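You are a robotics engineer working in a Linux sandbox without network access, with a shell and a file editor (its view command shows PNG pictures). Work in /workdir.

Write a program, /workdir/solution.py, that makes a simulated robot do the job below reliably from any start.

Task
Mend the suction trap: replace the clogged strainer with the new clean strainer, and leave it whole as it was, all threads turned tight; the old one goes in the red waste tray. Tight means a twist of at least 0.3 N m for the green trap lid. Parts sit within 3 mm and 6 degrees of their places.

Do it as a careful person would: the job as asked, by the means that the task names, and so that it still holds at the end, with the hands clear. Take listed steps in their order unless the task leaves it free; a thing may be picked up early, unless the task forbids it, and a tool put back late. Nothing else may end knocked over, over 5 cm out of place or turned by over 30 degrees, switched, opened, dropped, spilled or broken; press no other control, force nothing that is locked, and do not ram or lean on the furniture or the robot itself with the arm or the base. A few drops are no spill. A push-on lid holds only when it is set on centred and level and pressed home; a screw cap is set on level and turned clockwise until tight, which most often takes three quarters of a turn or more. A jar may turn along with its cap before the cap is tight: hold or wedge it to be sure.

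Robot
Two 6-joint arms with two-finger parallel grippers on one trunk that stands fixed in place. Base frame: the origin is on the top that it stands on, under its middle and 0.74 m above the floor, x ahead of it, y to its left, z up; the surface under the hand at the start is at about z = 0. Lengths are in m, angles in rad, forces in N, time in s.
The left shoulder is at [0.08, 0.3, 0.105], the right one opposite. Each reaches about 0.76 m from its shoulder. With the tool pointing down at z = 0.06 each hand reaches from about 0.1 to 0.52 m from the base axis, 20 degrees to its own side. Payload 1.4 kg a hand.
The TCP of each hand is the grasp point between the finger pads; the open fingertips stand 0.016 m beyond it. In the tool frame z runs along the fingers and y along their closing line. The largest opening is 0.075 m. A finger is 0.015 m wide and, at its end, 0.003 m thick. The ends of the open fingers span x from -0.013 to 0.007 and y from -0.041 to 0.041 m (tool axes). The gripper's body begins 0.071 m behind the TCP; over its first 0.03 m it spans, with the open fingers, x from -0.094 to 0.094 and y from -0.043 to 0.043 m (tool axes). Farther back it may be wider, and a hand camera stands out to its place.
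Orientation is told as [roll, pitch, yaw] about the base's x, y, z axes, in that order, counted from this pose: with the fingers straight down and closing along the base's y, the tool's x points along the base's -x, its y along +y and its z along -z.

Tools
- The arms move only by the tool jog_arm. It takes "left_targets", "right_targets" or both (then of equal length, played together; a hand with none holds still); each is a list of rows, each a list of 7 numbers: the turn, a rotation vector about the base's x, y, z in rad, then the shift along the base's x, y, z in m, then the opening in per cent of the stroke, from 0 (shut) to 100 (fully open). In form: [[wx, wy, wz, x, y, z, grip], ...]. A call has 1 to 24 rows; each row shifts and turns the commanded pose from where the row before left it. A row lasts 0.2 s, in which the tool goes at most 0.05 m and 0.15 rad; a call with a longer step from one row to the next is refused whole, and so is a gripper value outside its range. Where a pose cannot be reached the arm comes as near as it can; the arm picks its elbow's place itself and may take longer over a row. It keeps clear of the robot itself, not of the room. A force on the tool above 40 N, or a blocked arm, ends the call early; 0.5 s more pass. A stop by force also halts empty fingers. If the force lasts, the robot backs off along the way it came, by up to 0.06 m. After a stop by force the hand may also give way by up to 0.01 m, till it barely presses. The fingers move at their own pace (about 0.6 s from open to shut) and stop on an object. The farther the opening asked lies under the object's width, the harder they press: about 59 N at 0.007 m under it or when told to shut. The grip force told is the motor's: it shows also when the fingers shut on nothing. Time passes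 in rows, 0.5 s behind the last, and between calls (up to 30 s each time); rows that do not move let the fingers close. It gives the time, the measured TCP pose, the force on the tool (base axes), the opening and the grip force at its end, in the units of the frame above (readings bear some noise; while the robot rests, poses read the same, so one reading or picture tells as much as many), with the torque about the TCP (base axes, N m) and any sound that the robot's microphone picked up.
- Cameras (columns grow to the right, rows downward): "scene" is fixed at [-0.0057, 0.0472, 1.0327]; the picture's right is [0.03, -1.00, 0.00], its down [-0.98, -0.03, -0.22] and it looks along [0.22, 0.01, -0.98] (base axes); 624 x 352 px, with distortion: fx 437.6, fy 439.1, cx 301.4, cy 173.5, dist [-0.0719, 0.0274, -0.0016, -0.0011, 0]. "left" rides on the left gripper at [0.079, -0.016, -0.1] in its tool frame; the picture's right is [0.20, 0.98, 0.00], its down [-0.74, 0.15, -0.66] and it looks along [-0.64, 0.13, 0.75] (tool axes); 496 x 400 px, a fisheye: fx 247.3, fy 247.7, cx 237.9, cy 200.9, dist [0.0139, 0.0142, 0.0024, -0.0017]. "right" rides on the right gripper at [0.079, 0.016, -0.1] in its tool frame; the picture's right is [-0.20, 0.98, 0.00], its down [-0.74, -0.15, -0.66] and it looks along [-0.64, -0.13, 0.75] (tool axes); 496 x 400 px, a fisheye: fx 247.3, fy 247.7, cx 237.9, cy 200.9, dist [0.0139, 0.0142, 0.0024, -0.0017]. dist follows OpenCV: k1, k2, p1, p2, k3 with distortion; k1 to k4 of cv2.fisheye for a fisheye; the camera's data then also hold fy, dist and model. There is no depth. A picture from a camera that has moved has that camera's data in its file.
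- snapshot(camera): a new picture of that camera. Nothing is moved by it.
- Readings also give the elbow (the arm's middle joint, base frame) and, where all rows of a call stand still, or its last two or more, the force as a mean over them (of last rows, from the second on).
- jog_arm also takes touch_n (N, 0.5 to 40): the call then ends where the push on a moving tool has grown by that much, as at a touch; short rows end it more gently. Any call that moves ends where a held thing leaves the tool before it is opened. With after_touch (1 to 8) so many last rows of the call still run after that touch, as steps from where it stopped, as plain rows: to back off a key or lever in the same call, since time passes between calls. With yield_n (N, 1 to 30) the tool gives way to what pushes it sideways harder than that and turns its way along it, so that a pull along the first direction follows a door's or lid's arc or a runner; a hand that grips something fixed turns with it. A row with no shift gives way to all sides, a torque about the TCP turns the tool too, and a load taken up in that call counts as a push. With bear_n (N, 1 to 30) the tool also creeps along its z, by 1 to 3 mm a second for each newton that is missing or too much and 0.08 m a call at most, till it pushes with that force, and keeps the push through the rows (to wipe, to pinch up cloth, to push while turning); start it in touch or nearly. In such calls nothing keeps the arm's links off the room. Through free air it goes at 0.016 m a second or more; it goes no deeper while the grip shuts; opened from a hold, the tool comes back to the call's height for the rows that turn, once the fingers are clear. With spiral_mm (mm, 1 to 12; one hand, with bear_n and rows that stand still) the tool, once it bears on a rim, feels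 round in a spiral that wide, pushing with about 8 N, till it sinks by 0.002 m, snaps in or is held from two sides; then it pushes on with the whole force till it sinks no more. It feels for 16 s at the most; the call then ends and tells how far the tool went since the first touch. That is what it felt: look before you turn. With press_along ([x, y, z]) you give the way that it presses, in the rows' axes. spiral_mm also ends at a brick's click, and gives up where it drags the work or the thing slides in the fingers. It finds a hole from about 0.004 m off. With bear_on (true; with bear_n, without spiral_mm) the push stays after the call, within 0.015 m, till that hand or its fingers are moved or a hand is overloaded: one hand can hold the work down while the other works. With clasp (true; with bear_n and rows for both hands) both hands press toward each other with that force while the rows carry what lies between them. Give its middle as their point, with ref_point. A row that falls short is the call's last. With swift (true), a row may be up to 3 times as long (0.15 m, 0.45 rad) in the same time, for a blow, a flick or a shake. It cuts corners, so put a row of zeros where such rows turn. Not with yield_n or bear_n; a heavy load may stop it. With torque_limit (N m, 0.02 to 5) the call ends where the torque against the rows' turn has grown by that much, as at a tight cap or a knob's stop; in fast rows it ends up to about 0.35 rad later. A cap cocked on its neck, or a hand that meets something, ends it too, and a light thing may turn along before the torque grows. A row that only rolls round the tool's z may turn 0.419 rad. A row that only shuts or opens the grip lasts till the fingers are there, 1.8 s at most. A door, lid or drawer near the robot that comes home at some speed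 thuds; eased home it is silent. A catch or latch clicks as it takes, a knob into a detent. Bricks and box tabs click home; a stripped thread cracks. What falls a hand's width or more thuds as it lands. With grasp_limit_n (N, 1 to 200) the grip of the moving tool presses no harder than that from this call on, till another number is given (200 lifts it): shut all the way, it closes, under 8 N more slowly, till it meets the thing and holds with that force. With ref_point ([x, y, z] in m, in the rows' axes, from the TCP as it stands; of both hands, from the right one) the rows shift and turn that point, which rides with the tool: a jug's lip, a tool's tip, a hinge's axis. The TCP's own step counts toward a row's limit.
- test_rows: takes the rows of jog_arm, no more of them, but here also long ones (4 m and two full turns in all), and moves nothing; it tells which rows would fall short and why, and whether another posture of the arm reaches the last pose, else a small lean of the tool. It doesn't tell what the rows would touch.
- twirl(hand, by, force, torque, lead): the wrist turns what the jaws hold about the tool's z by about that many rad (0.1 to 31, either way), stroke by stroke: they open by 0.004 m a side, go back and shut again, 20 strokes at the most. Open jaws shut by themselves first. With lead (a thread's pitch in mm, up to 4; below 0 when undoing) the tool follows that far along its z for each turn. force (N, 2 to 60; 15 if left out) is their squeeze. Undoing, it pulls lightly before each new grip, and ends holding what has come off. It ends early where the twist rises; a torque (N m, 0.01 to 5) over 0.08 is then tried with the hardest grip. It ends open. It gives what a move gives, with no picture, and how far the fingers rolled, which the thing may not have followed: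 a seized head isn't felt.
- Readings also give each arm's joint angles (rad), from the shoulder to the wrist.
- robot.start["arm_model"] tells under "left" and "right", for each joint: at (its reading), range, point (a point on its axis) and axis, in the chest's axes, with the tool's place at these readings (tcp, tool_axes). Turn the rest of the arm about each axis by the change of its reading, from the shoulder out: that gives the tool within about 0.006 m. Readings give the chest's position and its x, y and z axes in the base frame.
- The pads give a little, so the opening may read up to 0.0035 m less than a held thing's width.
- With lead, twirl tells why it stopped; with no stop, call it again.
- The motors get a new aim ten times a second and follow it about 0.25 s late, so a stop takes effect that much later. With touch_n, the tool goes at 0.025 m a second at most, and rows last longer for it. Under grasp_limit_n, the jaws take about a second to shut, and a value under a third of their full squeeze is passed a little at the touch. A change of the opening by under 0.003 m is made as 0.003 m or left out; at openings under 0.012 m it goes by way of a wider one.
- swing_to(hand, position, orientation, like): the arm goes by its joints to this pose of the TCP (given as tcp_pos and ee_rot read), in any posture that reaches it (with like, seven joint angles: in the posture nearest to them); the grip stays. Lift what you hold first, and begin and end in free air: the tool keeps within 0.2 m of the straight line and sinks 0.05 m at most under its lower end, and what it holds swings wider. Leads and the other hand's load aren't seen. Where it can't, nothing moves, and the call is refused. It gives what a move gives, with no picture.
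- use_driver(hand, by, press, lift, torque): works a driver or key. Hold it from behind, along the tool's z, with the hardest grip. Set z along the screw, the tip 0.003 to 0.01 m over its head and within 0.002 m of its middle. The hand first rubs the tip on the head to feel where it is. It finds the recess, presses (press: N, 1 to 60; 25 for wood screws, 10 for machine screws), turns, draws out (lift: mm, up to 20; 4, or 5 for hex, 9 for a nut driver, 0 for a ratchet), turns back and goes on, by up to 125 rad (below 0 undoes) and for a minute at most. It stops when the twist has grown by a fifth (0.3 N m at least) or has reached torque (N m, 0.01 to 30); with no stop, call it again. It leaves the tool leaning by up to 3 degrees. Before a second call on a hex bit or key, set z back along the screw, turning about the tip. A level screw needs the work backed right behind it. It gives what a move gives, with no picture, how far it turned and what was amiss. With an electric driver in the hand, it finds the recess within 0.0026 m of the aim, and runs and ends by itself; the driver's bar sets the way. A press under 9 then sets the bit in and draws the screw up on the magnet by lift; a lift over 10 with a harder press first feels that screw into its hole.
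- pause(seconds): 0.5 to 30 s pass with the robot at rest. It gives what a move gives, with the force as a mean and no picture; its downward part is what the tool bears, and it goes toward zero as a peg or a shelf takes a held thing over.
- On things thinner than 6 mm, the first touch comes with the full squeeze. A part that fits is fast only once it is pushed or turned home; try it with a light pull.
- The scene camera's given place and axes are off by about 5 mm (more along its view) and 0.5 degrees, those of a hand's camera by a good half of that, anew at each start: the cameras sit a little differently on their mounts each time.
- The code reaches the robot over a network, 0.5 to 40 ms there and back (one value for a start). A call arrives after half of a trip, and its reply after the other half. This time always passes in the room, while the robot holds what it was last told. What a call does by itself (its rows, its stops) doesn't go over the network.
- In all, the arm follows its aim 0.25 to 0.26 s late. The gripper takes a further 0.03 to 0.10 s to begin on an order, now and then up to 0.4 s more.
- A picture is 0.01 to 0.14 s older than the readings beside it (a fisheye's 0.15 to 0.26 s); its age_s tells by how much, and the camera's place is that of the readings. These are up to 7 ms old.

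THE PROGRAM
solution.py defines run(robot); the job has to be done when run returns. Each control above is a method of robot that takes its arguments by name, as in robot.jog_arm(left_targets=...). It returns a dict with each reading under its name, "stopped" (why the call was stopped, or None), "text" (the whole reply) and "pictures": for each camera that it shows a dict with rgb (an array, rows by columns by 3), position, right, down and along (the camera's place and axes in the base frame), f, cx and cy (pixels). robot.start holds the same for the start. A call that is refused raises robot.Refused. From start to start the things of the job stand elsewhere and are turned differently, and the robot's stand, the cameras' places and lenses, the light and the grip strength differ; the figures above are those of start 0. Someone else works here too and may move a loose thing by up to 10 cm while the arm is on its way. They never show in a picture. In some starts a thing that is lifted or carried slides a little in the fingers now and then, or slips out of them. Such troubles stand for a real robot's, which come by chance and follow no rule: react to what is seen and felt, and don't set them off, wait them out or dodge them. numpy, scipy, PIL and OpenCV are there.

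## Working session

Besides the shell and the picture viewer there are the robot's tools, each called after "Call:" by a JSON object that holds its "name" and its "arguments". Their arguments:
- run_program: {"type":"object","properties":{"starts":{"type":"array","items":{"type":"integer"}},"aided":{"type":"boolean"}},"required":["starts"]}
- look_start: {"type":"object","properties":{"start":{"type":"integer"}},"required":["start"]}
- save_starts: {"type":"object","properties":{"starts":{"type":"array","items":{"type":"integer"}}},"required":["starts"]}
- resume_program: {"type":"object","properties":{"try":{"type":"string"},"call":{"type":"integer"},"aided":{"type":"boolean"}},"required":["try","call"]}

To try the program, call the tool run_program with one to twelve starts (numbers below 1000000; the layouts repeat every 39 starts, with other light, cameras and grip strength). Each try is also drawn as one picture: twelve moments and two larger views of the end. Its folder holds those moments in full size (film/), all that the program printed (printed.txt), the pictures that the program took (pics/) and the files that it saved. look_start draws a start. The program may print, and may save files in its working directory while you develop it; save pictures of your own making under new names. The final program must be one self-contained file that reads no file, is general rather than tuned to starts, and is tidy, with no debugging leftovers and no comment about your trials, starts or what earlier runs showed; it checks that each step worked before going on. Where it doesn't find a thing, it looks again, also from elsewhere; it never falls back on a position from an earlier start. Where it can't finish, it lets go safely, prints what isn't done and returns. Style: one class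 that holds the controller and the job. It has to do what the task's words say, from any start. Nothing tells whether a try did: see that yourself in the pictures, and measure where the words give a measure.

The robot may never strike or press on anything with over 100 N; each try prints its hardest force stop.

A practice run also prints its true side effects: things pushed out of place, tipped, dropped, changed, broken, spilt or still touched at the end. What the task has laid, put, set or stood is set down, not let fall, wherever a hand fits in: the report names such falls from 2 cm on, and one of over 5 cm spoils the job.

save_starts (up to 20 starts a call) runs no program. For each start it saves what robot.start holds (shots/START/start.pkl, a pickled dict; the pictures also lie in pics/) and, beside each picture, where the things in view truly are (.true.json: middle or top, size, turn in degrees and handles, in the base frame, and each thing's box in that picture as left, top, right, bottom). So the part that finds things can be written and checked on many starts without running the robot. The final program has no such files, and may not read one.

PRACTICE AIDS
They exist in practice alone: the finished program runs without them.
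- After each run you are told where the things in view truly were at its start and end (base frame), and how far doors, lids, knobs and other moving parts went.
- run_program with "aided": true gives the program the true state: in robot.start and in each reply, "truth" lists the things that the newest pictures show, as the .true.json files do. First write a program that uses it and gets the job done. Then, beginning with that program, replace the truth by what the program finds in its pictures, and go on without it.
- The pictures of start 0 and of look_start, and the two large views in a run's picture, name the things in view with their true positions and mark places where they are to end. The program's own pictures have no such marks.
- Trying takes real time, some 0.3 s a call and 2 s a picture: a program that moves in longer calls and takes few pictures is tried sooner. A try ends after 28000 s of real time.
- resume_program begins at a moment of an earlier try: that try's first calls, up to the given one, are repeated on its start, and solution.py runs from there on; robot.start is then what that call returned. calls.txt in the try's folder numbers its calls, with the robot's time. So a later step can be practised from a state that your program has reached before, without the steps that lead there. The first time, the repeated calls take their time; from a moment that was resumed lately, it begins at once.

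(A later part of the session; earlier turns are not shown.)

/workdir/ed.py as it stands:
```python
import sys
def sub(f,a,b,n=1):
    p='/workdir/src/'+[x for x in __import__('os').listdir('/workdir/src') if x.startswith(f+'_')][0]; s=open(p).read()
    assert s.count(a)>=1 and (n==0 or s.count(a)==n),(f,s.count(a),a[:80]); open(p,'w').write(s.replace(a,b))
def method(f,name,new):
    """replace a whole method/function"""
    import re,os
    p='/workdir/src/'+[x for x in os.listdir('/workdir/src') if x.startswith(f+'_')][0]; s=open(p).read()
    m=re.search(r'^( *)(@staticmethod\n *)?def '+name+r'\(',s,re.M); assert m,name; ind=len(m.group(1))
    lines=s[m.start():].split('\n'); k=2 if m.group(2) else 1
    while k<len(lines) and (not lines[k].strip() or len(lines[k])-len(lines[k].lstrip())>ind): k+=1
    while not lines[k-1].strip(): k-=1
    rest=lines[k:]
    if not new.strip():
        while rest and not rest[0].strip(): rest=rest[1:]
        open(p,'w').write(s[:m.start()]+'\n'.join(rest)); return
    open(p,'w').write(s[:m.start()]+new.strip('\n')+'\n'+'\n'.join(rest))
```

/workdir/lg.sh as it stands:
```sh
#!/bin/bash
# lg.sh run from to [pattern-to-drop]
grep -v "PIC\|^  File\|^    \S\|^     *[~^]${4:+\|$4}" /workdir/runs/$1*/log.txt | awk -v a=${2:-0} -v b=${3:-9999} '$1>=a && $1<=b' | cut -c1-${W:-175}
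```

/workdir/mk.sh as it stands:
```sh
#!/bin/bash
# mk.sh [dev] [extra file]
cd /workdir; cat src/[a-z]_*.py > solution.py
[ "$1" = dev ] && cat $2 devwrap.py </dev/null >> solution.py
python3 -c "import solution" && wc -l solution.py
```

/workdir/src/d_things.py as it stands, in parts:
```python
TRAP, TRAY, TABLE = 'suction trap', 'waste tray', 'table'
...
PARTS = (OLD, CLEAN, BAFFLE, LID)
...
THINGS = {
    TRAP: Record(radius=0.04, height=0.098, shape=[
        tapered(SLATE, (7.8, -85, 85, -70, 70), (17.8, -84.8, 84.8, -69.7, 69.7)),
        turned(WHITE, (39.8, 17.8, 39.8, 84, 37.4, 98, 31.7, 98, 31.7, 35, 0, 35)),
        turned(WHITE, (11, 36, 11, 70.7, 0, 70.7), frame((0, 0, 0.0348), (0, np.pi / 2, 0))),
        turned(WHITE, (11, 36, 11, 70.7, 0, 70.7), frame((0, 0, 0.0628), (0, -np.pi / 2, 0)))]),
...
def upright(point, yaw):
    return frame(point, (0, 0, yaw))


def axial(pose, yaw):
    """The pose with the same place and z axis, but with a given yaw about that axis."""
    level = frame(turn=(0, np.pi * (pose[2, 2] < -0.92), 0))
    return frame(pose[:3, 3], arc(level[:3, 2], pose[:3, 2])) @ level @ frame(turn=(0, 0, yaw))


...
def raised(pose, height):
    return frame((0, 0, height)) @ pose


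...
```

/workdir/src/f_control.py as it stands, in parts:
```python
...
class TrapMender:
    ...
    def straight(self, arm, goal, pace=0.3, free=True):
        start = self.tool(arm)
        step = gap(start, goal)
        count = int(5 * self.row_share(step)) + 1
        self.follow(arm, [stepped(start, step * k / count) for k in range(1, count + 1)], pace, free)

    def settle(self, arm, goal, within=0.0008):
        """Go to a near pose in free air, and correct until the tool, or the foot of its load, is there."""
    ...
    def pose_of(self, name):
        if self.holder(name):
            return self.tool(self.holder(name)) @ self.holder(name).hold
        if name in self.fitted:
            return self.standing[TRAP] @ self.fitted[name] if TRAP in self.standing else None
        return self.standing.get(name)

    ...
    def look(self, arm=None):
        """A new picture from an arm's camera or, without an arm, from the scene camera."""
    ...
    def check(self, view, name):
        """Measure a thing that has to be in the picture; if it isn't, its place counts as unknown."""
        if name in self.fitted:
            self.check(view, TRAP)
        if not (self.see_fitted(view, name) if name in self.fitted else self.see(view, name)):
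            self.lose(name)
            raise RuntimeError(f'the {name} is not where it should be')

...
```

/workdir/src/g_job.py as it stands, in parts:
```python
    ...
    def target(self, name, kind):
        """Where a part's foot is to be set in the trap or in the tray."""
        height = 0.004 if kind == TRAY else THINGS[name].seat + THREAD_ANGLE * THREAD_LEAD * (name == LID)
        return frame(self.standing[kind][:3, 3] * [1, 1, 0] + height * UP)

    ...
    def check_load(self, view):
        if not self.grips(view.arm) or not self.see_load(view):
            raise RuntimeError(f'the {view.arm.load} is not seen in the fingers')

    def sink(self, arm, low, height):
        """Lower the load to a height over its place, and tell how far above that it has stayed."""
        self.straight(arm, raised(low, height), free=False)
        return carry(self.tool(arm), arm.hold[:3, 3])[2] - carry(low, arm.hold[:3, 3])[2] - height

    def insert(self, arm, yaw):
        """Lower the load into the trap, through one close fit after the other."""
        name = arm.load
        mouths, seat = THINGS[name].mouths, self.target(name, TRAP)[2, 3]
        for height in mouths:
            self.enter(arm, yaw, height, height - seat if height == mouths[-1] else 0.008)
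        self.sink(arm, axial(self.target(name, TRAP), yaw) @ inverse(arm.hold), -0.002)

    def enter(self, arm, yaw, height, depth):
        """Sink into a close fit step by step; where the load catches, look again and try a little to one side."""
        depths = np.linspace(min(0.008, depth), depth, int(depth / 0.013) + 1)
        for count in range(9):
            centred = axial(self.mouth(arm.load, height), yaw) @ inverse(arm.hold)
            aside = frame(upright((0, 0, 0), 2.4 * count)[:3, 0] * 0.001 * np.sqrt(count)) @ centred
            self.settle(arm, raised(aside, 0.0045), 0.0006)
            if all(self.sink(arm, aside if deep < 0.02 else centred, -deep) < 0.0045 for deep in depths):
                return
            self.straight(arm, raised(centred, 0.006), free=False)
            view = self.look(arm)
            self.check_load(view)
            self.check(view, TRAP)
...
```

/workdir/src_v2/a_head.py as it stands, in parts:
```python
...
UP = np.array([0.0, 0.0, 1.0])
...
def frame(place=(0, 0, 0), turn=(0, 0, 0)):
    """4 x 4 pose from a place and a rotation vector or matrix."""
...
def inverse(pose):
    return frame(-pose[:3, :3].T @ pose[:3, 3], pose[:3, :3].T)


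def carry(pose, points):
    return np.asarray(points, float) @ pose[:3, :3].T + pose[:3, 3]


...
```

```bash
cd /workdir && cp -r src src_v3 && cat > /tmp/p.py <<'EOF'
import sys; sys.path.insert(0,'/workdir')
from ed import *
method('g','insert','''
    def insert(self, arm, yaw):
        """Lower the load into the trap through its close fits; where one catches it, look again and try beside."""
        name = arm.load
        mouths = np.array(THINGS[name].mouths)
        stage, misses = 0, np.zeros(len(mouths), int)
        while stage < len(mouths):
            if self.enter(arm, yaw, mouths[stage], misses[stage]):
                stage += 1
                continue
            stage = np.sum(mouths[:-1] > self.pose_of(name)[2, 3] + 0.004)
            misses[stage] += 1
            self.straight(arm, raised(self.over_mouth(arm, yaw, mouths[stage]), 0.006), free=False)
            view = self.look(arm)
            self.check_load(view)
            self.check(view, TRAP)
            if misses.sum() > 8:
                raise RuntimeError(f'the {name} does not go in')
        self.sink(arm, axial(self.target(name, TRAP), yaw) @ inverse(arm.hold), -0.002)
''')
method('g','enter','''
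    def enter(self, arm, yaw, height, misses):
        """Sink step by step into the close fit at a height, and tell whether the load has gone in."""
        name = arm.load
        depth = height - self.target(name, TRAP)[2, 3] if height == THINGS[name].mouths[-1] else 0.008
        centred = self.over_mouth(arm, yaw, height)
        aside = frame(upright((0, 0, 0), 2.4 * misses)[:3, 0] * 0.0008 * np.sqrt(misses)) @ centred
        if self.pose_of(name)[2, 3] > height + 0.002:
            self.settle(arm, raised(aside, 0.0045), 0.0006)
        return all(self.sink(arm, aside if deep < 0.02 else centred, -deep) < 0.0045
                   for deep in np.linspace(min(0.008, depth), depth, int(depth / 0.013) + 1))
''')
method('g','mouth','''
    def over_mouth(self, arm, yaw, height):
        """The tool's pose when its load enters a close fit: the trap's neck, or what sticks out of it."""
        centre, guide = self.standing[TRAP][:3, 3], PARTS[PARTS.index(arm.load) - 1]
        if height > THINGS[TRAP].height and guide in self.fitted:
            centre = 0.25 * centre + 0.75 * carry(self.pose_of(guide), THINGS[guide].height * UP)
        return upright((*centre[:2], height), yaw) @ inverse(arm.hold)
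''')
EOF
python3 /tmp/p.py && ./mk.sh dev && for s in 0 1 3 4 10 13; do echo "== $s"; grep -A0 "insert\|sink" runs/024_start$s/log.txt | awk '/insert/{printf "\n"; on=1} on&&/sink/{printf "%s:%s ", $4, $6}' ; echo; done | cut -c1-260; W=170 ./lg.sh 024_start0 120 160 'settle'
```

```text
1860 solution.py
== 0

-8:-0.9 -22:-1.2 -36:-2.8 -49:-1.4 -63:1.8 -2:3.8 
-8:0.2 -8:0.8 -2:7.3 
-8:2.7 -7:7.1 -7:0.9 -2:3.2 
== 1

-8:-1.1 -22:-0.0 -36:-0.5 -49:0.4 -63:1.5 -2:3.8 
-8:0.3 -8:0.3 -2:2.8 
-8:0.3 -7:-0.0 -2:2.0 
== 3

-8:2.4 -22:3.3 -36:3.6 -49:4.3 -63:4.9 -8:0.6 -22:-0.6 -36:-0.3 -49:0.7 -63:2.7 -2:5.0 
-8:0.6 -8:1.8 -2:3.6 
-8:-0.5 -7:14.2 -7:14.4 -7:14.0 -7:15.0 -7:15.4 -7:14.9 -7:14.8 -7:14.9 -7:10.1 

-8:-5.1 -7:7.7 -7:11.5 -7:1.3 -2:2.4 
== 4

-8:-0.8 -22:-0.6 -36:-0.1 -49:1.8 -63:3.7 -2:5.7 
-8:1.2 -8:1.4 -2:3.1 
-8:0.2 -7:-0.4 -2:1.7 
== 10

-8:1.5 -22:0.1 -36:1.0 -49:0.6 -63:1.8 -2:3.0 
-8:-0.1 -8:0.7 -2:2.1 
-8:0.2 -7:0.5 -2:2.3 
== 13

-8:-1.7 -22:-0.6 -36:0.3 -49:0.5 -63:1.4 -2:3.8 
-8:0.4 -8:1.1 -2:2.9 
-8:0.4 -7:1.4 -2:3.1 
 122  218.3   see blue baffle True 0.99/0.92/1.00 at [211 -135 2] tilt 0.0 err [-7.2 -1.9 1.9] ttilt 0 rel [-1.6 -1.9 1.9]
 123  218.3 see waste tray True 0.94/0.87/0.55 at [350 -164 -0] tilt 0.0 err [-1.9 1.3 -0.4] ttilt 0 rel [3.6 1.4 -0.4]
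 123  218.3 see clean strainer True 0.72/0.91/1.00 at [317 262 -0] tilt 0.0 err [-3.8 1.4 -0.7] ttilt 0 rel [1.7 1.5 -0.7]
 123  218.3 see blue baffle False x at [211 -135 2] tilt 0.0 err [-7.2 -1.9 1.9] ttilt 0 rel [-1.6 -1.9 1.9]
 123  218.3 see green lid True 0.97/0.95/1.00 at [335 134 -1] tilt 0.0 err [-7.1 3.7 -1.8] ttilt 0 rel [-1.6 3.7 -1.8]
 123  218.3 move clogged strainer waste tray
 123  218.3  plan_move left w 0.014 lean 36 rest 0 cost 0.63 waste tray [350 -164 4]
 123  218.3  take clogged strainer 
 125  223.1   travel left to [188 50 152] miss [1.8 -0.1 -0.1 -8.9 -1.8 6.2] room [26.6 21.8 21.8]
 126  223.1   see_trap True 0.92/0.68/0.45 at [190 48 0] tilt 0.0 err [-4.1 -1.7 0.0] ttilt 0 yaw -57.4/-58.0
 126  223.1   see_fitted clogged strainer True 0.91/0.87/0.43 at [190 48 37] tilt 0.3 err [-5.0 -1.0 1.0] ttilt 0 rel [-0.8 0.7 1.0] in [0.6 -0.1 36.5]
 129  226.6   see_trap True 0.86/0.69/0.60 at [190 49 0] tilt 0.0 err [-4.1 -1.4 0.0] ttilt 0 yaw -57.4/-58.0
 129  226.6   see_fitted clogged strainer True 0.85/0.75/0.23 at [190 49 36] tilt 1.2 err [-4.9 -0.9 0.4] ttilt 0 rel [-0.8 0.5 0.4] in [-0.3 -0.1 35.9]
 132  231.1   squeeze 0.013 F[1 -1 4] M[0.11 0.06 0.06] 25.0
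 133  233.3   TEXT stopped in row 6 (left hand): the held thing left the tool; the commanded pose is now the measured one []
 133  233.3   !! take the left arm was stopped
 133  233.3  !! move the left arm was stopped
 133  233.3 recover 
 136  235.8 see waste tray True 0.92/0.94/1.00 at [350 -164 -0] tilt 0.0 err [-1.9 1.3 -0.4] ttilt 0 rel [2.2 2.7 -0.4]
 136  235.8 see clean strainer True 0.68/0.91/1.00 0.73/0.91/1.00 (2) at [317 262 -0] tilt 0.0 err [-3.8 1.4 -0.7] ttilt 0 rel [0.3 2.9 -0.7]
 136  235.8 see blue baffle True 0.81/0.86/1.00 at [211 -135 2] tilt 0.0 err [-7.2 -1.9 1.9] ttilt 0 rel [-3.1 -0.5 1.9]
 136  235.8 see green lid True 0.96/0.94/0.46 at [335 134 -1] tilt 0.0 err [-7.1 3.7 -1.8] ttilt 0 rel [-3.0 5.1 -1.8]
 136  235.8 find_astray clogged strainer
 138  239.6  travel left to [178 72 170] miss [-2.6 1.7 -0.6 7.3 -2.3 2.8] room [56.7 51.6 55.5]
 139  239.6  see_trap True 0.94/0.67/0.99 at [189 50 0] tilt 0.0 err [-4.6 -0.1 0.0] ttilt 0 yaw -57.8/-58.0
 139  239.6  see_astray clogged strainer True 0.71/0.90/0.65 0.74/0.90/0.64 (10) at [189 52 37] tilt 1.1 err [-4.6 0.3 1.5] ttilt 0 rel [-0.0 0.3 1.5]
 139  239.6 move clogged strainer waste tray
 139  239.6  plan_move left w 0.014 lean 36 rest 0 cost 0.87 waste tray [350 -164 4]
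 139  239.6  take clogged strainer 
 141  244.5   travel left to [188 53 154] miss [0.2 -0.0 0.2 -3.5 4.2 -2.7] room [36.9 21.7 21.7]
 142  244.5   see_trap True 0.93/0.71/0.45 at [190 50 0] tilt 0.0 err [-4.3 -0.3 0.0] ttilt 0 yaw -57.7/-58.0
 142  244.5   see_fitted clogged strainer True 0.74/0.85/0.40 at [189 51 37] tilt 0.4 err [-4.0 -0.4 1.5] ttilt 0 rel [0.2 -0.1 1.5] in [-1.8 0.4 37.0]
 145  248.0   see_trap True 0.85/0.68/0.60 at [190 49 0] tilt 0.0 err [-4.5 -0.6 0.0] ttilt 0 yaw -57.6/-58.0
 145  248.0   see_fitted clogged strainer True 0.84/0.82/0.20 at [189 51 36] tilt 1.8 err [-3.7 -2.0 0.2] ttilt 0 rel [0.8 -1.5 0.2] in [-1.8 -0.0 35.7]
 148  252.5   squeeze 0.013 F[2 2 2] M[0.03 0.00 -0.06] 24.7
 150  255.6   see_load True 0.71/0.80/0.98 0.72/0.80/0.98 (8) at [189 54 104] tilt 0.8 err [-4.5 0.9 0.5] ttilt 0 rel [-0.0 1.5 0.5] grip [3.9 0.1 -0.6] axis [-34.2 0.3]
 150  255.6  plan_move left w 0.014 lean 37 rest 0 cost 0.00 waste tray [350 -164 4]
 150  255.6  leave clogged strainer 
 150  255.6   withdraw right
 154  266.5    travel right to [197 -472 190] miss [2.4 2.8 2.7 1.9 -16.0 -0.2] room [83.0 20.3 60.3]
 155  270.4   travel left to [352 -167 125] miss [1.6 -2.3 -2.0 -3.4 -1.8 3.2] room [14.2 14.2 26.0]
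 156  270.4   see_load True 0.71/0.76/0.98 0.73/0.76/0.98 (8) at [349 -162 56] tilt 0.0 err [-4.2 0.2 2.3] ttilt 0 rel [0.3 0.8 2.3] grip [3.6 0.1 -0.1] axis [-34.0 0.2]
 156  270.4   see waste tray True 0.82/0.98/0.52 at [350 -165 -0] tilt 0.0 err [-1.5 0.5 -0.2] ttilt 0 rel [2.9 1.0 -0.2]
 158  274.8   sink -4 above 6.1 xy [3.4 -5.7] F[3 -7 4] M[0.14 0.10 -0.02]
```

```bash
cd /workdir && cat > t32.py <<'EOF'
import glob,json,numpy as np
for s in range(39):
    T={}
    for f in glob.glob(f'shots/{s}/pics/*.true.json'):
        d=json.load(open(f)); d=d if isinstance(d,list) else d.get('things',d)
        for t in d:
            if 'centre' in t: T[t['name']]=np.array(t['centre'])
    b=np.array([.06,.3])
    def f(n):
        if n not in T: return '    ?      '
        p=T[n][:2]; return '(%4d %4d r%3d)'%(p[0]*1000,p[1]*1000,1000*np.linalg.norm(p-b))
    print('%2d'%s,f('suction trap'),f('clean strainer'),f('red waste tray'))
EOF
python3 t32.py
```

```text
 0 ( 194   50 r283) ( 321  261 r263) ( 352 -165 r549)
 1 ( 284  406 r247) (  63  480 r180)     ?      
 2 ( 171    4 r316) ( 289  245 r235) ( 242 -240 r569)
 3 ( 401  464 r378) ( 215  453 r217) ( 280  222 r233)
 4 ( 307  423 r275) ( 308  640 r420)     ?      
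 5 ( 185   76 r256) ( 287  261 r230) ( 212 -154 r478)
 6 ( 201   73 r267) ( 242  267 r184) ( 201 -163 r483)
 7 ( 373   42 r405) ( 319  222 r270) ( 165 -107 r420)
 8 ( 345   40 r385) ( 108   71 r233) ( 207 -156 r479)
 9 ( 390   83 r394) ( 240  106 r264) ( 174  -64 r381)
10 ( 330  432 r300) ( 168  473 r203) ( 226  217 r185)
11 ( 160   21 r296) ( 236  214 r195) ( 256 -218 r553)
12 ( 263   42 r328) (  46  157 r143) ( 259 -147 r489)
13 ( 272  380 r226) ( 288  581 r361)     ?      
14 ( 404  321 r344) ( 366  512 r372) ( 220   90 r264)
15 ( 188   52 r279) ( 304  258 r247) ( 404  -55 r494)
16 ( 236  431 r219) ( 265  625 r384) ( 277  225 r229)
17 ( 355  315 r295) ( 159  444 r174) ( 305   62 r341)
18 ( 309  398 r267) ( 129  531 r241) ( 243  184 r216)
19 ( 207   92 r254) ( 350  107 r348) ( 324 -121 r496)
20 ( 287  350 r232) ( 208  523 r267) ( 295   88 r316)
21 ( 341   86 r353) ( 289  234 r238) ( 260 -175 r515)
22 ( 191   52 r280) ( 316  273 r257) ( 265 -160 r503)
23 ( 271  296 r211) ( 178  531 r259) ( 159   83 r238)
24 ( 164  -11 r327) ( 398  125 r380) ( 340    3 r408)
25 ( 206   42 r296) ( 351  302 r291) ( 213 -150 r475)
26 ( 390   52 r412) ( 135   19 r290) ( 265 -179 r521)
27 ( 342   25 r393) ( 441  212 r391) ( 149  -66 r376)
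28 ( 158    3 r312) ( 214  200 r183) ( 319 -188 r552)
29 ( 332   41 r375) ( 224  212 r186) ( 304 -167 r526)
30 ( 219   25 r317) ( 213  198 r183) ( 250 -178 r514)
31 ( 217   59 r287) ( 325  268 r266) ( 197 -153 r473)
32 ( 180   43 r283) ( 416   -2 r466) ( 340 -169 r546)
33 ( 178   84 r246) ( 321   53 r359) ( 239 -118 r454)
34 ( 306  102 r315) ( 387  274 r328) ( 270 -183 r526)
35 ( 318   11 r387) ( 346  179 r310) ( 132 -100 r406)
36 ( 194  123 r222) ( 263  302 r203) ( 210 -123 r448)
37 ( 379   49 r405) ( 284  228 r235) ( 169 -109 r423)
38 ( 245    5 r348) ( 173  196 r153) ( 191 -193 r510)
```

Call:
{"name": "run_program", "arguments": {"starts": [7,12,23,24,26,27,32,38], "aided": true}}

```text
start 7: the program ran to its end; ended at 631 s after 407 calls; force stops 0; side effects: none; picture: runs/025_start7/film.png
truly, at the start (base frame, m): suction trap middle [0.373, 0.042, 0.049], turned -150.0 degrees; clean strainer middle [0.319, 0.222, 0.04], turned 176.0 degrees; green trap lid middle [0.373, 0.042, 0.107], turned -150.0 degrees; red waste tray top [0.165, -0.107, 0.004], turned -62.0 degrees; yellow probe middle [0.391, -0.382, 0.019], turned -90.0 degrees; green plugger middle [0.359, -0.382, 0.019], turned -90.0 degrees; blue mirror middle [0.327, -0.387, 0.019], turned -90.0 degrees; instrument rest middle [0.31, -0.368, 0.01], turned -90.0 degrees; black spatula middle [0.295, -0.386, 0.019], turned -90.0 degrees; purple burnisher middle [0.263, -0.382, 0.019], turned -90.0 degrees; red scaler middle [0.231, -0.382, 0.019], turned -90.0 degrees; leaflet middle [0.624, -0.28, 0.133], turned -90.0 degrees; leaflet middle [0.641, 0.177, 0.133], turned -87.0 degrees; red waste tray middle [0.165, -0.107, 0.014], turned -62.0 degrees; large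 cassette lid middle [0.437, -0.61, 0.125], turned to 112.0 degrees (shut 0.0, open 112.0); large steel cassette middle [0.31, -0.61, 0.018], turned -90.0 degrees
truly, at the end (base frame, m): suction trap middle [0.373, 0.042, 0.049], turned -150.0 degrees; green trap lid middle [0.373, 0.042, 0.107], turned -114.0 degrees; clogged strainer middle [0.165, -0.105, 0.044], turned 173.0 degrees; red waste tray top [0.165, -0.107, 0.004], turned -62.0 degrees; yellow probe middle [0.391, -0.382, 0.019], turned -90.0 degrees; green plugger middle [0.359, -0.382, 0.019], turned -90.0 degrees; blue mirror middle [0.327, -0.387, 0.019], turned -90.0 degrees; instrument rest middle [0.31, -0.368, 0.01], turned -90.0 degrees; black spatula middle [0.295, -0.386, 0.019], turned -90.0 degrees; purple burnisher middle [0.263, -0.382, 0.019], turned -90.0 degrees; red scaler middle [0.231, -0.382, 0.019], turned -90.0 degrees; leaflet middle [0.624, -0.28, 0.133], turned -90.0 degrees; red waste tray middle [0.165, -0.107, 0.014], turned -62.0 degrees; large cassette lid middle [0.437, -0.61, 0.125], turned to 112.0 degrees (shut 0.0, open 112.0); large steel cassette middle [0.31, -0.61, 0.018], turned -90.0 degrees
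truly, parts that move: large cassette lid turns from 0 (shut) to 112 (open) degrees: 112 at the start, 112 to 112 on the way, 112 at the end
The trap is mended.
calls 407 pics 63 clock 631.4 cpu 24

start 12: the program ran to its end; ended at 645 s after 402 calls; force stops 0; side effects: none; picture: runs/025_start12/film.png
truly, at the start (base frame, m): suction trap middle [0.263, 0.042, 0.049], turned -92.0 degrees; clean strainer middle [0.046, 0.157, 0.04], turned 4.0 degrees; green trap lid middle [0.263, 0.042, 0.107], turned -92.0 degrees; red waste tray top [0.259, -0.147, 0.004], turned -100.0 degrees; yellow probe middle [0.341, -0.432, 0.019], turned -90.0 degrees; leaflet middle [0.574, -0.33, 0.133], turned -90.0 degrees; green plugger middle [0.309, -0.432, 0.019], turned -90.0 degrees; blue mirror middle [0.277, -0.437, 0.019], turned -90.0 degrees; instrument rest middle [0.26, -0.418, 0.01], turned -90.0 degrees; black spatula middle [0.245, -0.436, 0.019], turned -90.0 degrees; red waste tray middle [0.259, -0.147, 0.014], turned -100.0 degrees; purple burnisher middle [0.213, -0.432, 0.019], turned -90.0 degrees; leaflet middle [0.57, 0.111, 0.133], turned -89.0 degrees; red scaler middle [0.181, -0.432, 0.019], turned -90.0 degrees; large cassette lid middle [0.387, -0.66, 0.125], turned to 112.0 degrees (shut 0.0, open 112.0); large steel cassette middle [0.26, -0.66, 0.018], turned -90.0 degrees
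truly, at the end (base frame, m): suction trap middle [0.263, 0.042, 0.049], turned -92.0 degrees; green trap lid middle [0.263, 0.042, 0.107], turned -57.0 degrees; clogged strainer middle [0.263, -0.148, 0.044], turned -90.0 degrees; red waste tray top [0.259, -0.147, 0.004], turned -100.0 degrees; yellow probe middle [0.341, -0.432, 0.019], turned -90.0 degrees; leaflet middle [0.574, -0.33, 0.133], turned -90.0 degrees; green plugger middle [0.309, -0.432, 0.019], turned -90.0 degrees; blue mirror middle [0.277, -0.437, 0.019], turned -90.0 degrees; instrument rest middle [0.26, -0.418, 0.01], turned -90.0 degrees; black spatula middle [0.245, -0.436, 0.019], turned -90.0 degrees; red waste tray middle [0.259, -0.147, 0.014], turned -100.0 degrees; purple burnisher middle [0.213, -0.432, 0.019], turned -90.0 degrees; red scaler middle [0.181, -0.432, 0.019], turned -90.0 degrees; leaflet middle [0.57, 0.111, 0.133], turned -89.0 degrees; large cassette lid middle [0.387, -0.66, 0.125], turned to 112.0 degrees (shut 0.0, open 112.0); large steel cassette middle [0.26, -0.66, 0.018], turned -90.0 degrees
truly, parts that move: large cassette lid turns from 0 (shut) to 112 (open) degrees: 112 at the start, 112 to 112 on the way, 112 at the end
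Setback: the clean strainer is elsewhere than planned.
The trap is mended.
calls 402 pics 65 clock 645.0 cpu 25

start 23: the program ran to its end; ended at 575 s after 347 calls; force stops 0; side effects: none; picture: runs/025_start23/film.png
truly, at the start (base frame, m): suction trap middle [0.271, 0.296, 0.049], turned -86.0 degrees; clean strainer middle [0.178, 0.531, 0.04], turned 159.0 degrees; green trap lid middle [0.271, 0.296, 0.107], turned -86.0 degrees; red waste tray top [0.159, 0.083, 0.004], turned -82.0 degrees; large cassette lid middle [0.387, -0.36, 0.125], turned to 112.0 degrees (shut 0.0, open 112.0); large steel cassette middle [0.26, -0.36, 0.018], turned -90.0 degrees; blue mirror middle [0.277, -0.137, 0.019], turned -90.0 degrees; green plugger middle [0.309, -0.132, 0.019], turned -90.0 degrees; yellow probe middle [0.341, -0.132, 0.019], turned -90.0 degrees; black spatula middle [0.245, -0.136, 0.019], turned -90.0 degrees; leaflet middle [0.575, 0.42, 0.133], turned -88.0 degrees; instrument rest middle [0.26, -0.118, 0.01], turned -90.0 degrees; purple burnisher middle [0.213, -0.132, 0.019], turned -90.0 degrees; red scaler middle [0.181, -0.132, 0.019], turned -90.0 degrees; red waste tray middle [0.159, 0.083, 0.014], turned -82.0 degrees; leaflet middle [0.574, -0.03, 0.133], turned -90.0 degrees
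truly, at the end (base frame, m): suction trap middle [0.271, 0.296, 0.049], turned -86.0 degrees; green trap lid middle [0.271, 0.296, 0.107], turned -49.0 degrees; clogged strainer middle [0.163, 0.084, 0.044], turned -150.0 degrees; red waste tray top [0.159, 0.083, 0.004], turned -82.0 degrees; large cassette lid middle [0.387, -0.36, 0.125], turned to 112.0 degrees (shut 0.0, open 112.0); large steel cassette middle [0.26, -0.36, 0.018], turned -90.0 degrees; blue mirror middle [0.277, -0.137, 0.019], turned -90.0 degrees; green plugger middle [0.309, -0.132, 0.019], turned -90.0 degrees; yellow probe middle [0.341, -0.132, 0.019], turned -90.0 degrees; black spatula middle [0.245, -0.136, 0.019], turned -90.0 degrees; instrument rest middle [0.26, -0.118, 0.01], turned -90.0 degrees; purple burnisher middle [0.213, -0.132, 0.019], turned -90.0 degrees; red scaler middle [0.181, -0.132, 0.019], turned -90.0 degrees; leaflet middle [0.575, 0.42, 0.133], turned -88.0 degrees; leaflet middle [0.574, -0.03, 0.133], turned -90.0 degrees; red waste tray middle [0.159, 0.083, 0.014], turned -82.0 degrees
truly, parts that move: large cassette lid turns from 0 (shut) to 112 (open) degrees: 112 at the start, 112 to 112 on the way, 112 at the end
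The trap is mended.
calls 347 pics 58 clock 574.7 cpu 22

start 24: the program ran to its end; ended at 707 s after 463 calls; force stops 0; side effects: none; picture: runs/025_start24/film.png
truly, at the start (base frame, m): suction trap middle [0.164, -0.011, 0.049], turned -88.0 degrees; clean strainer middle [0.398, 0.125, 0.04], turned -164.0 degrees; green trap lid middle [0.164, -0.011, 0.107], turned -88.0 degrees; red waste tray top [0.34, 0.003, 0.004], turned -82.0 degrees; yellow probe middle [0.391, -0.382, 0.019], turned -90.0 degrees; green plugger middle [0.359, -0.382, 0.019], turned -90.0 degrees; blue mirror middle [0.327, -0.387, 0.019], turned -90.0 degrees; instrument rest middle [0.31, -0.368, 0.01], turned -90.0 degrees; black spatula middle [0.295, -0.386, 0.019], turned -90.0 degrees; purple burnisher middle [0.263, -0.382, 0.019], turned -90.0 degrees; leaflet middle [0.567, 0.177, 0.133], turned -94.0 degrees; red scaler middle [0.231, -0.382, 0.019], turned -90.0 degrees; leaflet middle [0.624, -0.28, 0.133], turned -90.0 degrees; red waste tray middle [0.34, 0.003, 0.014], turned -82.0 degrees; large cassette lid middle [0.437, -0.61, 0.125], turned to 112.0 degrees (shut 0.0, open 112.0); large steel cassette middle [0.31, -0.61, 0.018], turned -90.0 degrees
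truly, at the end (base frame, m): suction trap middle [0.164, -0.011, 0.049], turned -88.0 degrees; green trap lid middle [0.164, -0.011, 0.107], turned -52.0 degrees; clogged strainer middle [0.34, 0.004, 0.044], turned -62.0 degrees; red waste tray top [0.34, 0.003, 0.004], turned -82.0 degrees; yellow probe middle [0.391, -0.382, 0.019], turned -90.0 degrees; green plugger middle [0.359, -0.382, 0.019], turned -90.0 degrees; blue mirror middle [0.327, -0.387, 0.019], turned -90.0 degrees; instrument rest middle [0.31, -0.368, 0.01], turned -90.0 degrees; black spatula middle [0.295, -0.386, 0.019], turned -90.0 degrees; purple burnisher middle [0.263, -0.382, 0.019], turned -90.0 degrees; red scaler middle [0.231, -0.382, 0.019], turned -90.0 degrees; leaflet middle [0.624, -0.28, 0.133], turned -90.0 degrees; large cassette lid middle [0.437, -0.61, 0.125], turned to 112.0 degrees (shut 0.0, open 112.0); red waste tray middle [0.34, 0.003, 0.014], turned -82.0 degrees; large steel cassette middle [0.31, -0.61, 0.018], turned -90.0 degrees; leaflet middle [0.567, 0.177, 0.133], turned -94.0 degrees
truly, parts that move: large cassette lid turns from 0 (shut) to 112 (open) degrees: 112 at the start, 112 to 112 on the way, 112 at the end
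The trap is mended.
calls 463 pics 70 clock 706.8 cpu 27

start 26: the program ran to its end; ended at 715 s after 463 calls; force stops 0; side effects: none; picture: runs/025_start26/film.png
truly, at the start (base frame, m): suction trap middle [0.39, 0.052, 0.049], turned -121.0 degrees; clean strainer middle [0.135, 0.019, 0.04], turned -131.0 degrees; green trap lid middle [0.39, 0.052, 0.107], turned -121.0 degrees; red waste tray top [0.265, -0.179, 0.004], turned -97.0 degrees; yellow probe middle [0.391, -0.382, 0.019], turned -90.0 degrees; green plugger middle [0.359, -0.382, 0.019], turned -90.0 degrees; blue mirror middle [0.327, -0.387, 0.019], turned -90.0 degrees; instrument rest middle [0.31, -0.368, 0.01], turned -90.0 degrees; black spatula middle [0.295, -0.386, 0.019], turned -90.0 degrees; purple burnisher middle [0.263, -0.382, 0.019], turned -90.0 degrees; red waste tray middle [0.265, -0.179, 0.014], turned -97.0 degrees; red scaler middle [0.231, -0.382, 0.019], turned -90.0 degrees; leaflet middle [0.624, -0.28, 0.133], turned -90.0 degrees; leaflet middle [0.649, 0.168, 0.133], turned -92.0 degrees; large cassette lid middle [0.437, -0.61, 0.125], turned to 112.0 degrees (shut 0.0, open 112.0); large steel cassette middle [0.31, -0.61, 0.018], turned -90.0 degrees
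truly, at the end (base frame, m): suction trap middle [0.39, 0.052, 0.049], turned -121.0 degrees; green trap lid middle [0.39, 0.052, 0.107], turned -88.0 degrees; clogged strainer middle [0.265, -0.187, 0.044], turned -152.0 degrees; red waste tray top [0.265, -0.179, 0.004], turned -97.0 degrees; yellow probe middle [0.391, -0.382, 0.019], turned -90.0 degrees; green plugger middle [0.359, -0.382, 0.019], turned -90.0 degrees; blue mirror middle [0.327, -0.387, 0.019], turned -90.0 degrees; instrument rest middle [0.31, -0.368, 0.01], turned -90.0 degrees; black spatula middle [0.295, -0.386, 0.019], turned -90.0 degrees; purple burnisher middle [0.263, -0.382, 0.019], turned -90.0 degrees; red waste tray middle [0.265, -0.179, 0.014], turned -97.0 degrees; red scaler middle [0.231, -0.382, 0.019], turned -90.0 degrees; leaflet middle [0.624, -0.28, 0.133], turned -90.0 degrees; large cassette lid middle [0.437, -0.61, 0.125], turned to 112.0 degrees (shut 0.0, open 112.0); large steel cassette middle [0.31, -0.61, 0.018], turned -90.0 degrees
truly, parts that move: large cassette lid turns from 0 (shut) to 112 (open) degrees: 112 at the start, 112 to 112 on the way, 112 at the end
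Setback: the clean strainer is elsewhere than planned.
Setback: the clean strainer is elsewhere than planned.
Setback: the clean strainer is elsewhere than planned.
Setback: the blue baffle is elsewhere than planned.
Setback: the blue baffle is elsewhere than planned.
Setback: the green lid is elsewhere than planned.
The trap is mended.
calls 463 pics 76 clock 715.0 cpu 32

start 27: the program ran to its end; ended at 610 s after 380 calls; force stops 0; side effects: none; picture: runs/025_start27/film.png
truly, at the start (base frame, m): suction trap middle [0.342, 0.025, 0.049], turned -88.0 degrees; clean strainer middle [0.441, 0.212, 0.04], turned 100.0 degrees; green trap lid middle [0.342, 0.025, 0.107], turned -88.0 degrees; red waste tray top [0.149, -0.066, 0.004], turned -117.0 degrees; yellow probe middle [0.391, -0.382, 0.019], turned -90.0 degrees; green plugger middle [0.359, -0.382, 0.019], turned -90.0 degrees; blue mirror middle [0.327, -0.387, 0.019], turned -90.0 degrees; instrument rest middle [0.31, -0.368, 0.01], turned -90.0 degrees; black spatula middle [0.295, -0.386, 0.019], turned -90.0 degrees; purple burnisher middle [0.263, -0.382, 0.019], turned -90.0 degrees; red scaler middle [0.231, -0.382, 0.019], turned -90.0 degrees; leaflet middle [0.624, -0.28, 0.133], turned -90.0 degrees; leaflet middle [0.651, 0.165, 0.133], turned -91.0 degrees; large cassette lid middle [0.437, -0.61, 0.125], turned to 112.0 degrees (shut 0.0, open 112.0); large steel cassette middle [0.31, -0.61, 0.018], turned -90.0 degrees; red waste tray middle [0.149, -0.066, 0.014], turned -117.0 degrees
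truly, at the end (base frame, m): suction trap middle [0.342, 0.025, 0.049], turned -88.0 degrees; green trap lid middle [0.342, 0.025, 0.107], turned -50.0 degrees; clogged strainer middle [0.15, -0.068, 0.044], turned -122.0 degrees; red waste tray top [0.149, -0.066, 0.004], turned -117.0 degrees; yellow probe middle [0.391, -0.382, 0.019], turned -90.0 degrees; green plugger middle [0.359, -0.382, 0.019], turned -90.0 degrees; blue mirror middle [0.327, -0.387, 0.019], turned -90.0 degrees; instrument rest middle [0.31, -0.368, 0.01], turned -90.0 degrees; black spatula middle [0.295, -0.386, 0.019], turned -90.0 degrees; purple burnisher middle [0.263, -0.382, 0.019], turned -90.0 degrees; red scaler middle [0.231, -0.382, 0.019], turned -90.0 degrees; leaflet middle [0.624, -0.28, 0.133], turned -90.0 degrees; large cassette lid middle [0.437, -0.61, 0.125], turned to 112.0 degrees (shut 0.0, open 112.0); large steel cassette middle [0.31, -0.61, 0.018], turned -90.0 degrees; red waste tray middle [0.149, -0.066, 0.014], turned -117.0 degrees
truly, parts that move: large cassette lid turns from 0 (shut) to 112 (open) degrees: 112 at the start, 112 to 112 on the way, 112 at the end
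The trap is mended.
calls 380 pics 61 clock 610.5 cpu 22

start 32: the program ran to its end; ended at 629 s after 398 calls; force stops 0; side effects: none; picture: runs/025_start32/film.png
truly, at the start (base frame, m): suction trap middle [0.18, 0.043, 0.049], turned -61.0 degrees; clean strainer middle [0.416, -0.002, 0.04], turned 169.0 degrees; green trap lid middle [0.18, 0.043, 0.107], turned -61.0 degrees; red waste tray top [0.34, -0.169, 0.004], turned -69.0 degrees; yellow probe middle [0.391, -0.382, 0.019], turned -90.0 degrees; green plugger middle [0.359, -0.382, 0.019], turned -90.0 degrees; blue mirror middle [0.327, -0.387, 0.019], turned -90.0 degrees; instrument rest middle [0.31, -0.368, 0.01], turned -90.0 degrees; black spatula middle [0.295, -0.386, 0.019], turned -90.0 degrees; red waste tray middle [0.34, -0.169, 0.014], turned -69.0 degrees; purple burnisher middle [0.263, -0.382, 0.019], turned -90.0 degrees; red scaler middle [0.231, -0.382, 0.019], turned -90.0 degrees; leaflet middle [0.624, -0.28, 0.133], turned -90.0 degrees; leaflet middle [0.6, 0.171, 0.133], turned -90.0 degrees; large cassette lid middle [0.437, -0.61, 0.125], turned to 112.0 degrees (shut 0.0, open 112.0); large steel cassette middle [0.31, -0.61, 0.018], turned -90.0 degrees
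truly, at the end (base frame, m): suction trap middle [0.18, 0.043, 0.049], turned -61.0 degrees; green trap lid middle [0.18, 0.043, 0.107], turned -23.0 degrees; clogged strainer middle [0.34, -0.17, 0.044], turned -108.0 degrees; red waste tray top [0.34, -0.169, 0.004], turned -69.0 degrees; red scaler middle [0.231, -0.382, 0.019], turned -90.0 degrees; purple burnisher middle [0.263, -0.382, 0.019], turned -90.0 degrees; black spatula middle [0.295, -0.386, 0.019], turned -90.0 degrees; blue mirror middle [0.327, -0.387, 0.019], turned -90.0 degrees; instrument rest middle [0.31, -0.368, 0.01], turned -90.0 degrees; green plugger middle [0.359, -0.382, 0.019], turned -90.0 degrees; large steel cassette middle [0.31, -0.61, 0.018], turned -90.0 degrees; yellow probe middle [0.391, -0.382, 0.019], turned -90.0 degrees; large cassette lid middle [0.437, -0.61, 0.125], turned to 112.0 degrees (shut 0.0, open 112.0); red waste tray middle [0.34, -0.169, 0.014], turned -69.0 degrees
truly, parts that move: large cassette lid turns from 0 (shut) to 112 (open) degrees: 112 at the start, 112 to 112 on the way, 112 at the end
Setback: the clogged strainer is elsewhere than planned.
Setback: the clogged strainer needs another way to the waste tray.
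Setback: the clean strainer needs another way to the suction trap.
The trap is mended.
calls 398 pics 68 clock 628.9 cpu 26

start 38: the program ran to its end; ended at 599 s after 373 calls; force stops 0; side effects: none; picture: runs/025_start38/film.png
truly, at the start (base frame, m): suction trap middle [0.245, 0.005, 0.049], turned -60.0 degrees; clean strainer middle [0.173, 0.196, 0.04], turned -51.0 degrees; green trap lid middle [0.245, 0.005, 0.107], turned -60.0 degrees; red waste tray top [0.191, -0.193, 0.004], turned -96.0 degrees; leaflet middle [0.574, -0.33, 0.133], turned -90.0 degrees; yellow probe middle [0.341, -0.432, 0.019], turned -90.0 degrees; green plugger middle [0.309, -0.432, 0.019], turned -90.0 degrees; blue mirror middle [0.277, -0.437, 0.019], turned -90.0 degrees; leaflet middle [0.534, 0.122, 0.133], turned -96.0 degrees; instrument rest middle [0.26, -0.418, 0.01], turned -90.0 degrees; black spatula middle [0.245, -0.436, 0.019], turned -90.0 degrees; purple burnisher middle [0.213, -0.432, 0.019], turned -90.0 degrees; red waste tray middle [0.191, -0.193, 0.014], turned -96.0 degrees; red scaler middle [0.181, -0.432, 0.019], turned -90.0 degrees; large cassette lid middle [0.387, -0.66, 0.125], turned to 112.0 degrees (shut 0.0, open 112.0); large steel cassette middle [0.26, -0.66, 0.018], turned -90.0 degrees
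truly, at the end (base frame, m): suction trap middle [0.245, 0.005, 0.049], turned -60.0 degrees; green trap lid middle [0.245, 0.005, 0.107], turned -22.0 degrees; clogged strainer middle [0.192, -0.193, 0.044], turned -79.0 degrees; red waste tray top [0.191, -0.193, 0.004], turned -96.0 degrees; leaflet middle [0.574, -0.33, 0.133], turned -90.0 degrees; yellow probe middle [0.341, -0.432, 0.019], turned -90.0 degrees; green plugger middle [0.309, -0.432, 0.019], turned -90.0 degrees; blue mirror middle [0.277, -0.437, 0.019], turned -90.0 degrees; instrument rest middle [0.26, -0.418, 0.01], turned -90.0 degrees; black spatula middle [0.245, -0.436, 0.019], turned -90.0 degrees; purple burnisher middle [0.213, -0.432, 0.019], turned -90.0 degrees; red waste tray middle [0.191, -0.193, 0.014], turned -96.0 degrees; red scaler middle [0.181, -0.432, 0.019], turned -90.0 degrees; leaflet middle [0.534, 0.122, 0.133], turned -96.0 degrees; large cassette lid middle [0.387, -0.66, 0.125], turned to 112.0 degrees (shut 0.0, open 112.0); large steel cassette middle [0.26, -0.66, 0.018], turned -90.0 degrees
truly, parts that move: large cassette lid turns from 0 (shut) to 112 (open) degrees: 112 at the start, 112 to 112 on the way, 112 at the end
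The trap is mended.
calls 373 pics 62 clock 598.7 cpu 24
```

```bash
cd /workdir && for s in 12 26 32; do echo "== $s"; grep -B7 "!! take\|!! leave" runs/025_start$s/log.txt | grep -v "PIC\|^--\|  take\| move \|settle" | cut -c1-170 | grep -v "see waste\|see clogged\|see_trap"; done | head -75
```

```text
== 12
 152  258.2 see green lid True 0.98/0.91/1.00 at [287 220 -1] tilt 0.0 err [-9.9 -0.5 -1.3] ttilt 0 rel [-3.1 2.6 -1.3]
 152  258.2  plan_move left w 0.014 lean 12 rest 0 cost 0.37 suction trap [256 39 35]
 155  269.8   travel left to [35 154 117] miss [0.7 2.7 1.2 24.9 -5.4 -1.7] room [28.1 -753.2 21.2]
 156  269.8   see clean strainer True x 0.88/0.93/0.79 (2) at [-57 143 0] tilt 0.0 err [-10.9 -5.5 -0.0] ttilt 0 rel [-4.1 -2.5 -0.0]
 156  269.8   !! take the clean strainer is elsewhere than planned
== 26
 172  283.4 see green lid True 0.98/0.90/1.00 at [264 140 0] tilt 0.0 err [11.8 -2.6 -0.5] ttilt 0 rel [24.7 0.9 -0.5]
 172  283.4  plan_move left w 0.014 lean 18 rest 0 cost 0.31 suction trap [377 49 35]
 174  289.4   travel left to [148 22 117] miss [-0.2 -3.2 3.2 -14.9 -7.1 -7.6] room [-761.3 -761.3 21.1]
 175  289.4   see clean strainer True x 0.81/0.97/1.00 (2) at [120 14 1] tilt 0.0 err [-15.2 -5.1 0.7] ttilt 0 rel [-2.4 -1.6 0.7]
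 175  289.4   !! take the clean strainer is elsewhere than planned
 177  291.8 see green lid False x at [264 140 0] tilt 0.0 err [11.8 -2.6 -0.5] ttilt 0 rel [24.7 0.9 -0.5]
 177  291.8  plan_move left w 0.014 lean 24 rest 0 cost 0.51 suction trap [377 49 35]
 179  295.1   travel left to [147 20 117] miss [0.4 -2.4 1.4 -12.6 -2.0 -4.6] room [63.6 21.1 21.1]
 180  295.1   see clean strainer True x 0.83/0.97/1.00 (2) at [120 13 1] tilt 0.0 err [-15.1 -5.9 0.3] ttilt 0 rel [-2.3 -2.4 0.3]
 180  295.1   !! take the clean strainer is elsewhere than planned
 182  297.4 see green lid True 0.88/0.60/0.40 at [264 140 0] tilt 0.0 err [11.8 -2.6 -0.5] ttilt 0 rel [24.7 0.9 -0.5]
 182  297.4  plan_move left w 0.014 lean 24 rest 0 cost 0.61 suction trap [377 49 35]
 184  300.7   travel left to [147 20 117] miss [-0.3 -0.6 -0.2 -1.7 8.2 3.1] room [60.9 21.1 21.1]
 185  300.7   see clean strainer True x 0.82/0.97/1.00 (2) at [120 14 1] tilt 0.0 err [-14.5 -5.4 0.4] ttilt 0 rel [-1.7 -1.9 0.4]
 185  300.7   !! take the clean strainer is elsewhere than planned
 235  363.7 see green lid True 0.96/0.91/1.00 at [264 140 0] tilt 0.0 err [11.8 -2.6 -0.5] ttilt 0 rel [24.2 0.2 -0.5]
 235  363.7  plan_move left w 0.022 lean 12 rest 0 cost 0.21 suction trap [378 49 85]
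 237  369.2   travel left to [484 201 72] miss [-1.0 0.2 -1.8 0.3 4.3 1.9] room [31.8 21.2 21.2]
 238  369.2   see blue baffle True x 0.99/0.93/1.00 (2) at [455 203 0] tilt 0.0 err [-15.5 -0.7 0.4] ttilt 0 rel [-3.2 2.1 0.4]
 238  369.2   !! take the blue baffle is elsewhere than planned
 240  372.6 see green lid True 0.98/0.91/1.00 at [264 140 0] tilt 0.0 err [11.8 -2.6 -0.5] ttilt 0 rel [24.2 0.2 -0.5]
 240  372.6  plan_move left w 0.022 lean 12 rest 0 cost 0.25 suction trap [378 49 85]
 242  376.4   travel left to [486 204 72] miss [0.5 0.7 7.0 -2.4 -9.7 1.9] room [100.3 21.2 21.2]
 243  376.4   see blue baffle True x 0.99/0.93/1.00 (2) at [457 203 1] tilt 0.0 err [-13.6 -1.5 1.4] ttilt 0 rel [-1.3 1.2 1.4]
 243  376.4   !! take the blue baffle is elsewhere than planned
 280  421.8 see green lid True 0.96/0.91/1.00 at [264 140 0] tilt 0.0 err [11.8 -2.6 -0.5] ttilt 0 rel [23.6 1.0 -0.5]
 280  421.8  plan_move left w 0.044 lean 18 rest 0 cost 0.31 suction trap [378 48 91]
 282  427.0   travel left to [264 140 81] miss [1.6 -2.0 1.3 -3.4 -10.3 -3.6] room [20.1 20.1 21.1]
 283  427.0   see green lid True x 0.96/0.96/1.00 (2) at [237 141 -0] tilt 0.0 err [-14.8 -2.4 -0.9] ttilt 0 rel [-3.1 1.2 -0.9]
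 283  427.0   !! take the green lid is elsewhere than planned
== 32
 125  217.7   withdraw left
 126  221.7    travel left to [253 406 190] miss [-1.0 -2.4 -2.1 -8.6 5.9 3.0] room [27.7 27.7 60.3]
 130  230.7   travel right to [209 44 152] miss [-0.1 0.0 3.3 7.8 -0.9 2.6] room [83.1 21.1 21.1]
 131  230.7   see_fitted clogged strainer True 0.84/0.88/0.61 at [176 45 36] tilt 0.5 err [-5.2 3.2 0.5] ttilt 0 rel [-0.7 -0.6 0.5] in [1.7 -0.2 36.0]
 131  230.7   !! take the clogged strainer is elsewhere than planned
 144  246.8   see_load True 0.77/0.81/0.93 at [176 44 110] tilt 0.3 err [-5.1 2.9 1.3] ttilt 0 rel [-0.2 -1.5 1.3] grip [0.3 0.0 -0.3] axis [-11.7 -0.2]
 144  246.8  plan_move right w 0.014 lean 12 rest 0 cost 0.00 waste tray [370 -169 4]
 144  246.8  leave clogged strainer 
 145  251.3   travel right to [370 -169 123] miss [-1.3 1.1 -0.5 5.7 7.3 -2.0] room [25.9 25.9 26.0]
 146  251.3   see_load True 0.78/0.78/0.93 at [372 -171 54] tilt 0.5 err [-5.4 -2.4 -4.1] ttilt 1 rel [-0.5 -6.8 -4.1] grip [0.3 0.0 -0.2] axis [-11.7 -0.2]
 146  251.3   !! leave the clogged strainer needs another way to the waste tray
 179  296.3   see_load True 0.86/0.97/0.96 at [444 -0 28] tilt 0.1 err [28.6 0.8 2.2] ttilt 1 rel [33.6 -3.6 2.2] grip [2.7 0.1 -1.9] axis [-23.5 -0.2]
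 179  296.3  plan_move left w 0.014 lean 24 rest 0 cost 0.00 suction trap [175 47 35]
 179  296.3  leave clean strainer 
 180  300.5   travel left to [176 44 180] miss [0.3 1.1 -5.1 17.9 -1.1 6.6] room [19.5 14.0 14.0]
 181  300.5   see_load True 0.87/0.97/0.96 at [175 45 117] tilt 0.8 err [29.8 1.7 2.6] ttilt 1 rel [34.7 -2.7 2.6] grip [2.6 0.0 -1.9] axis [-23.7 -0.2]
 181  300.5   !! leave the clean strainer needs another way to the suction trap
```

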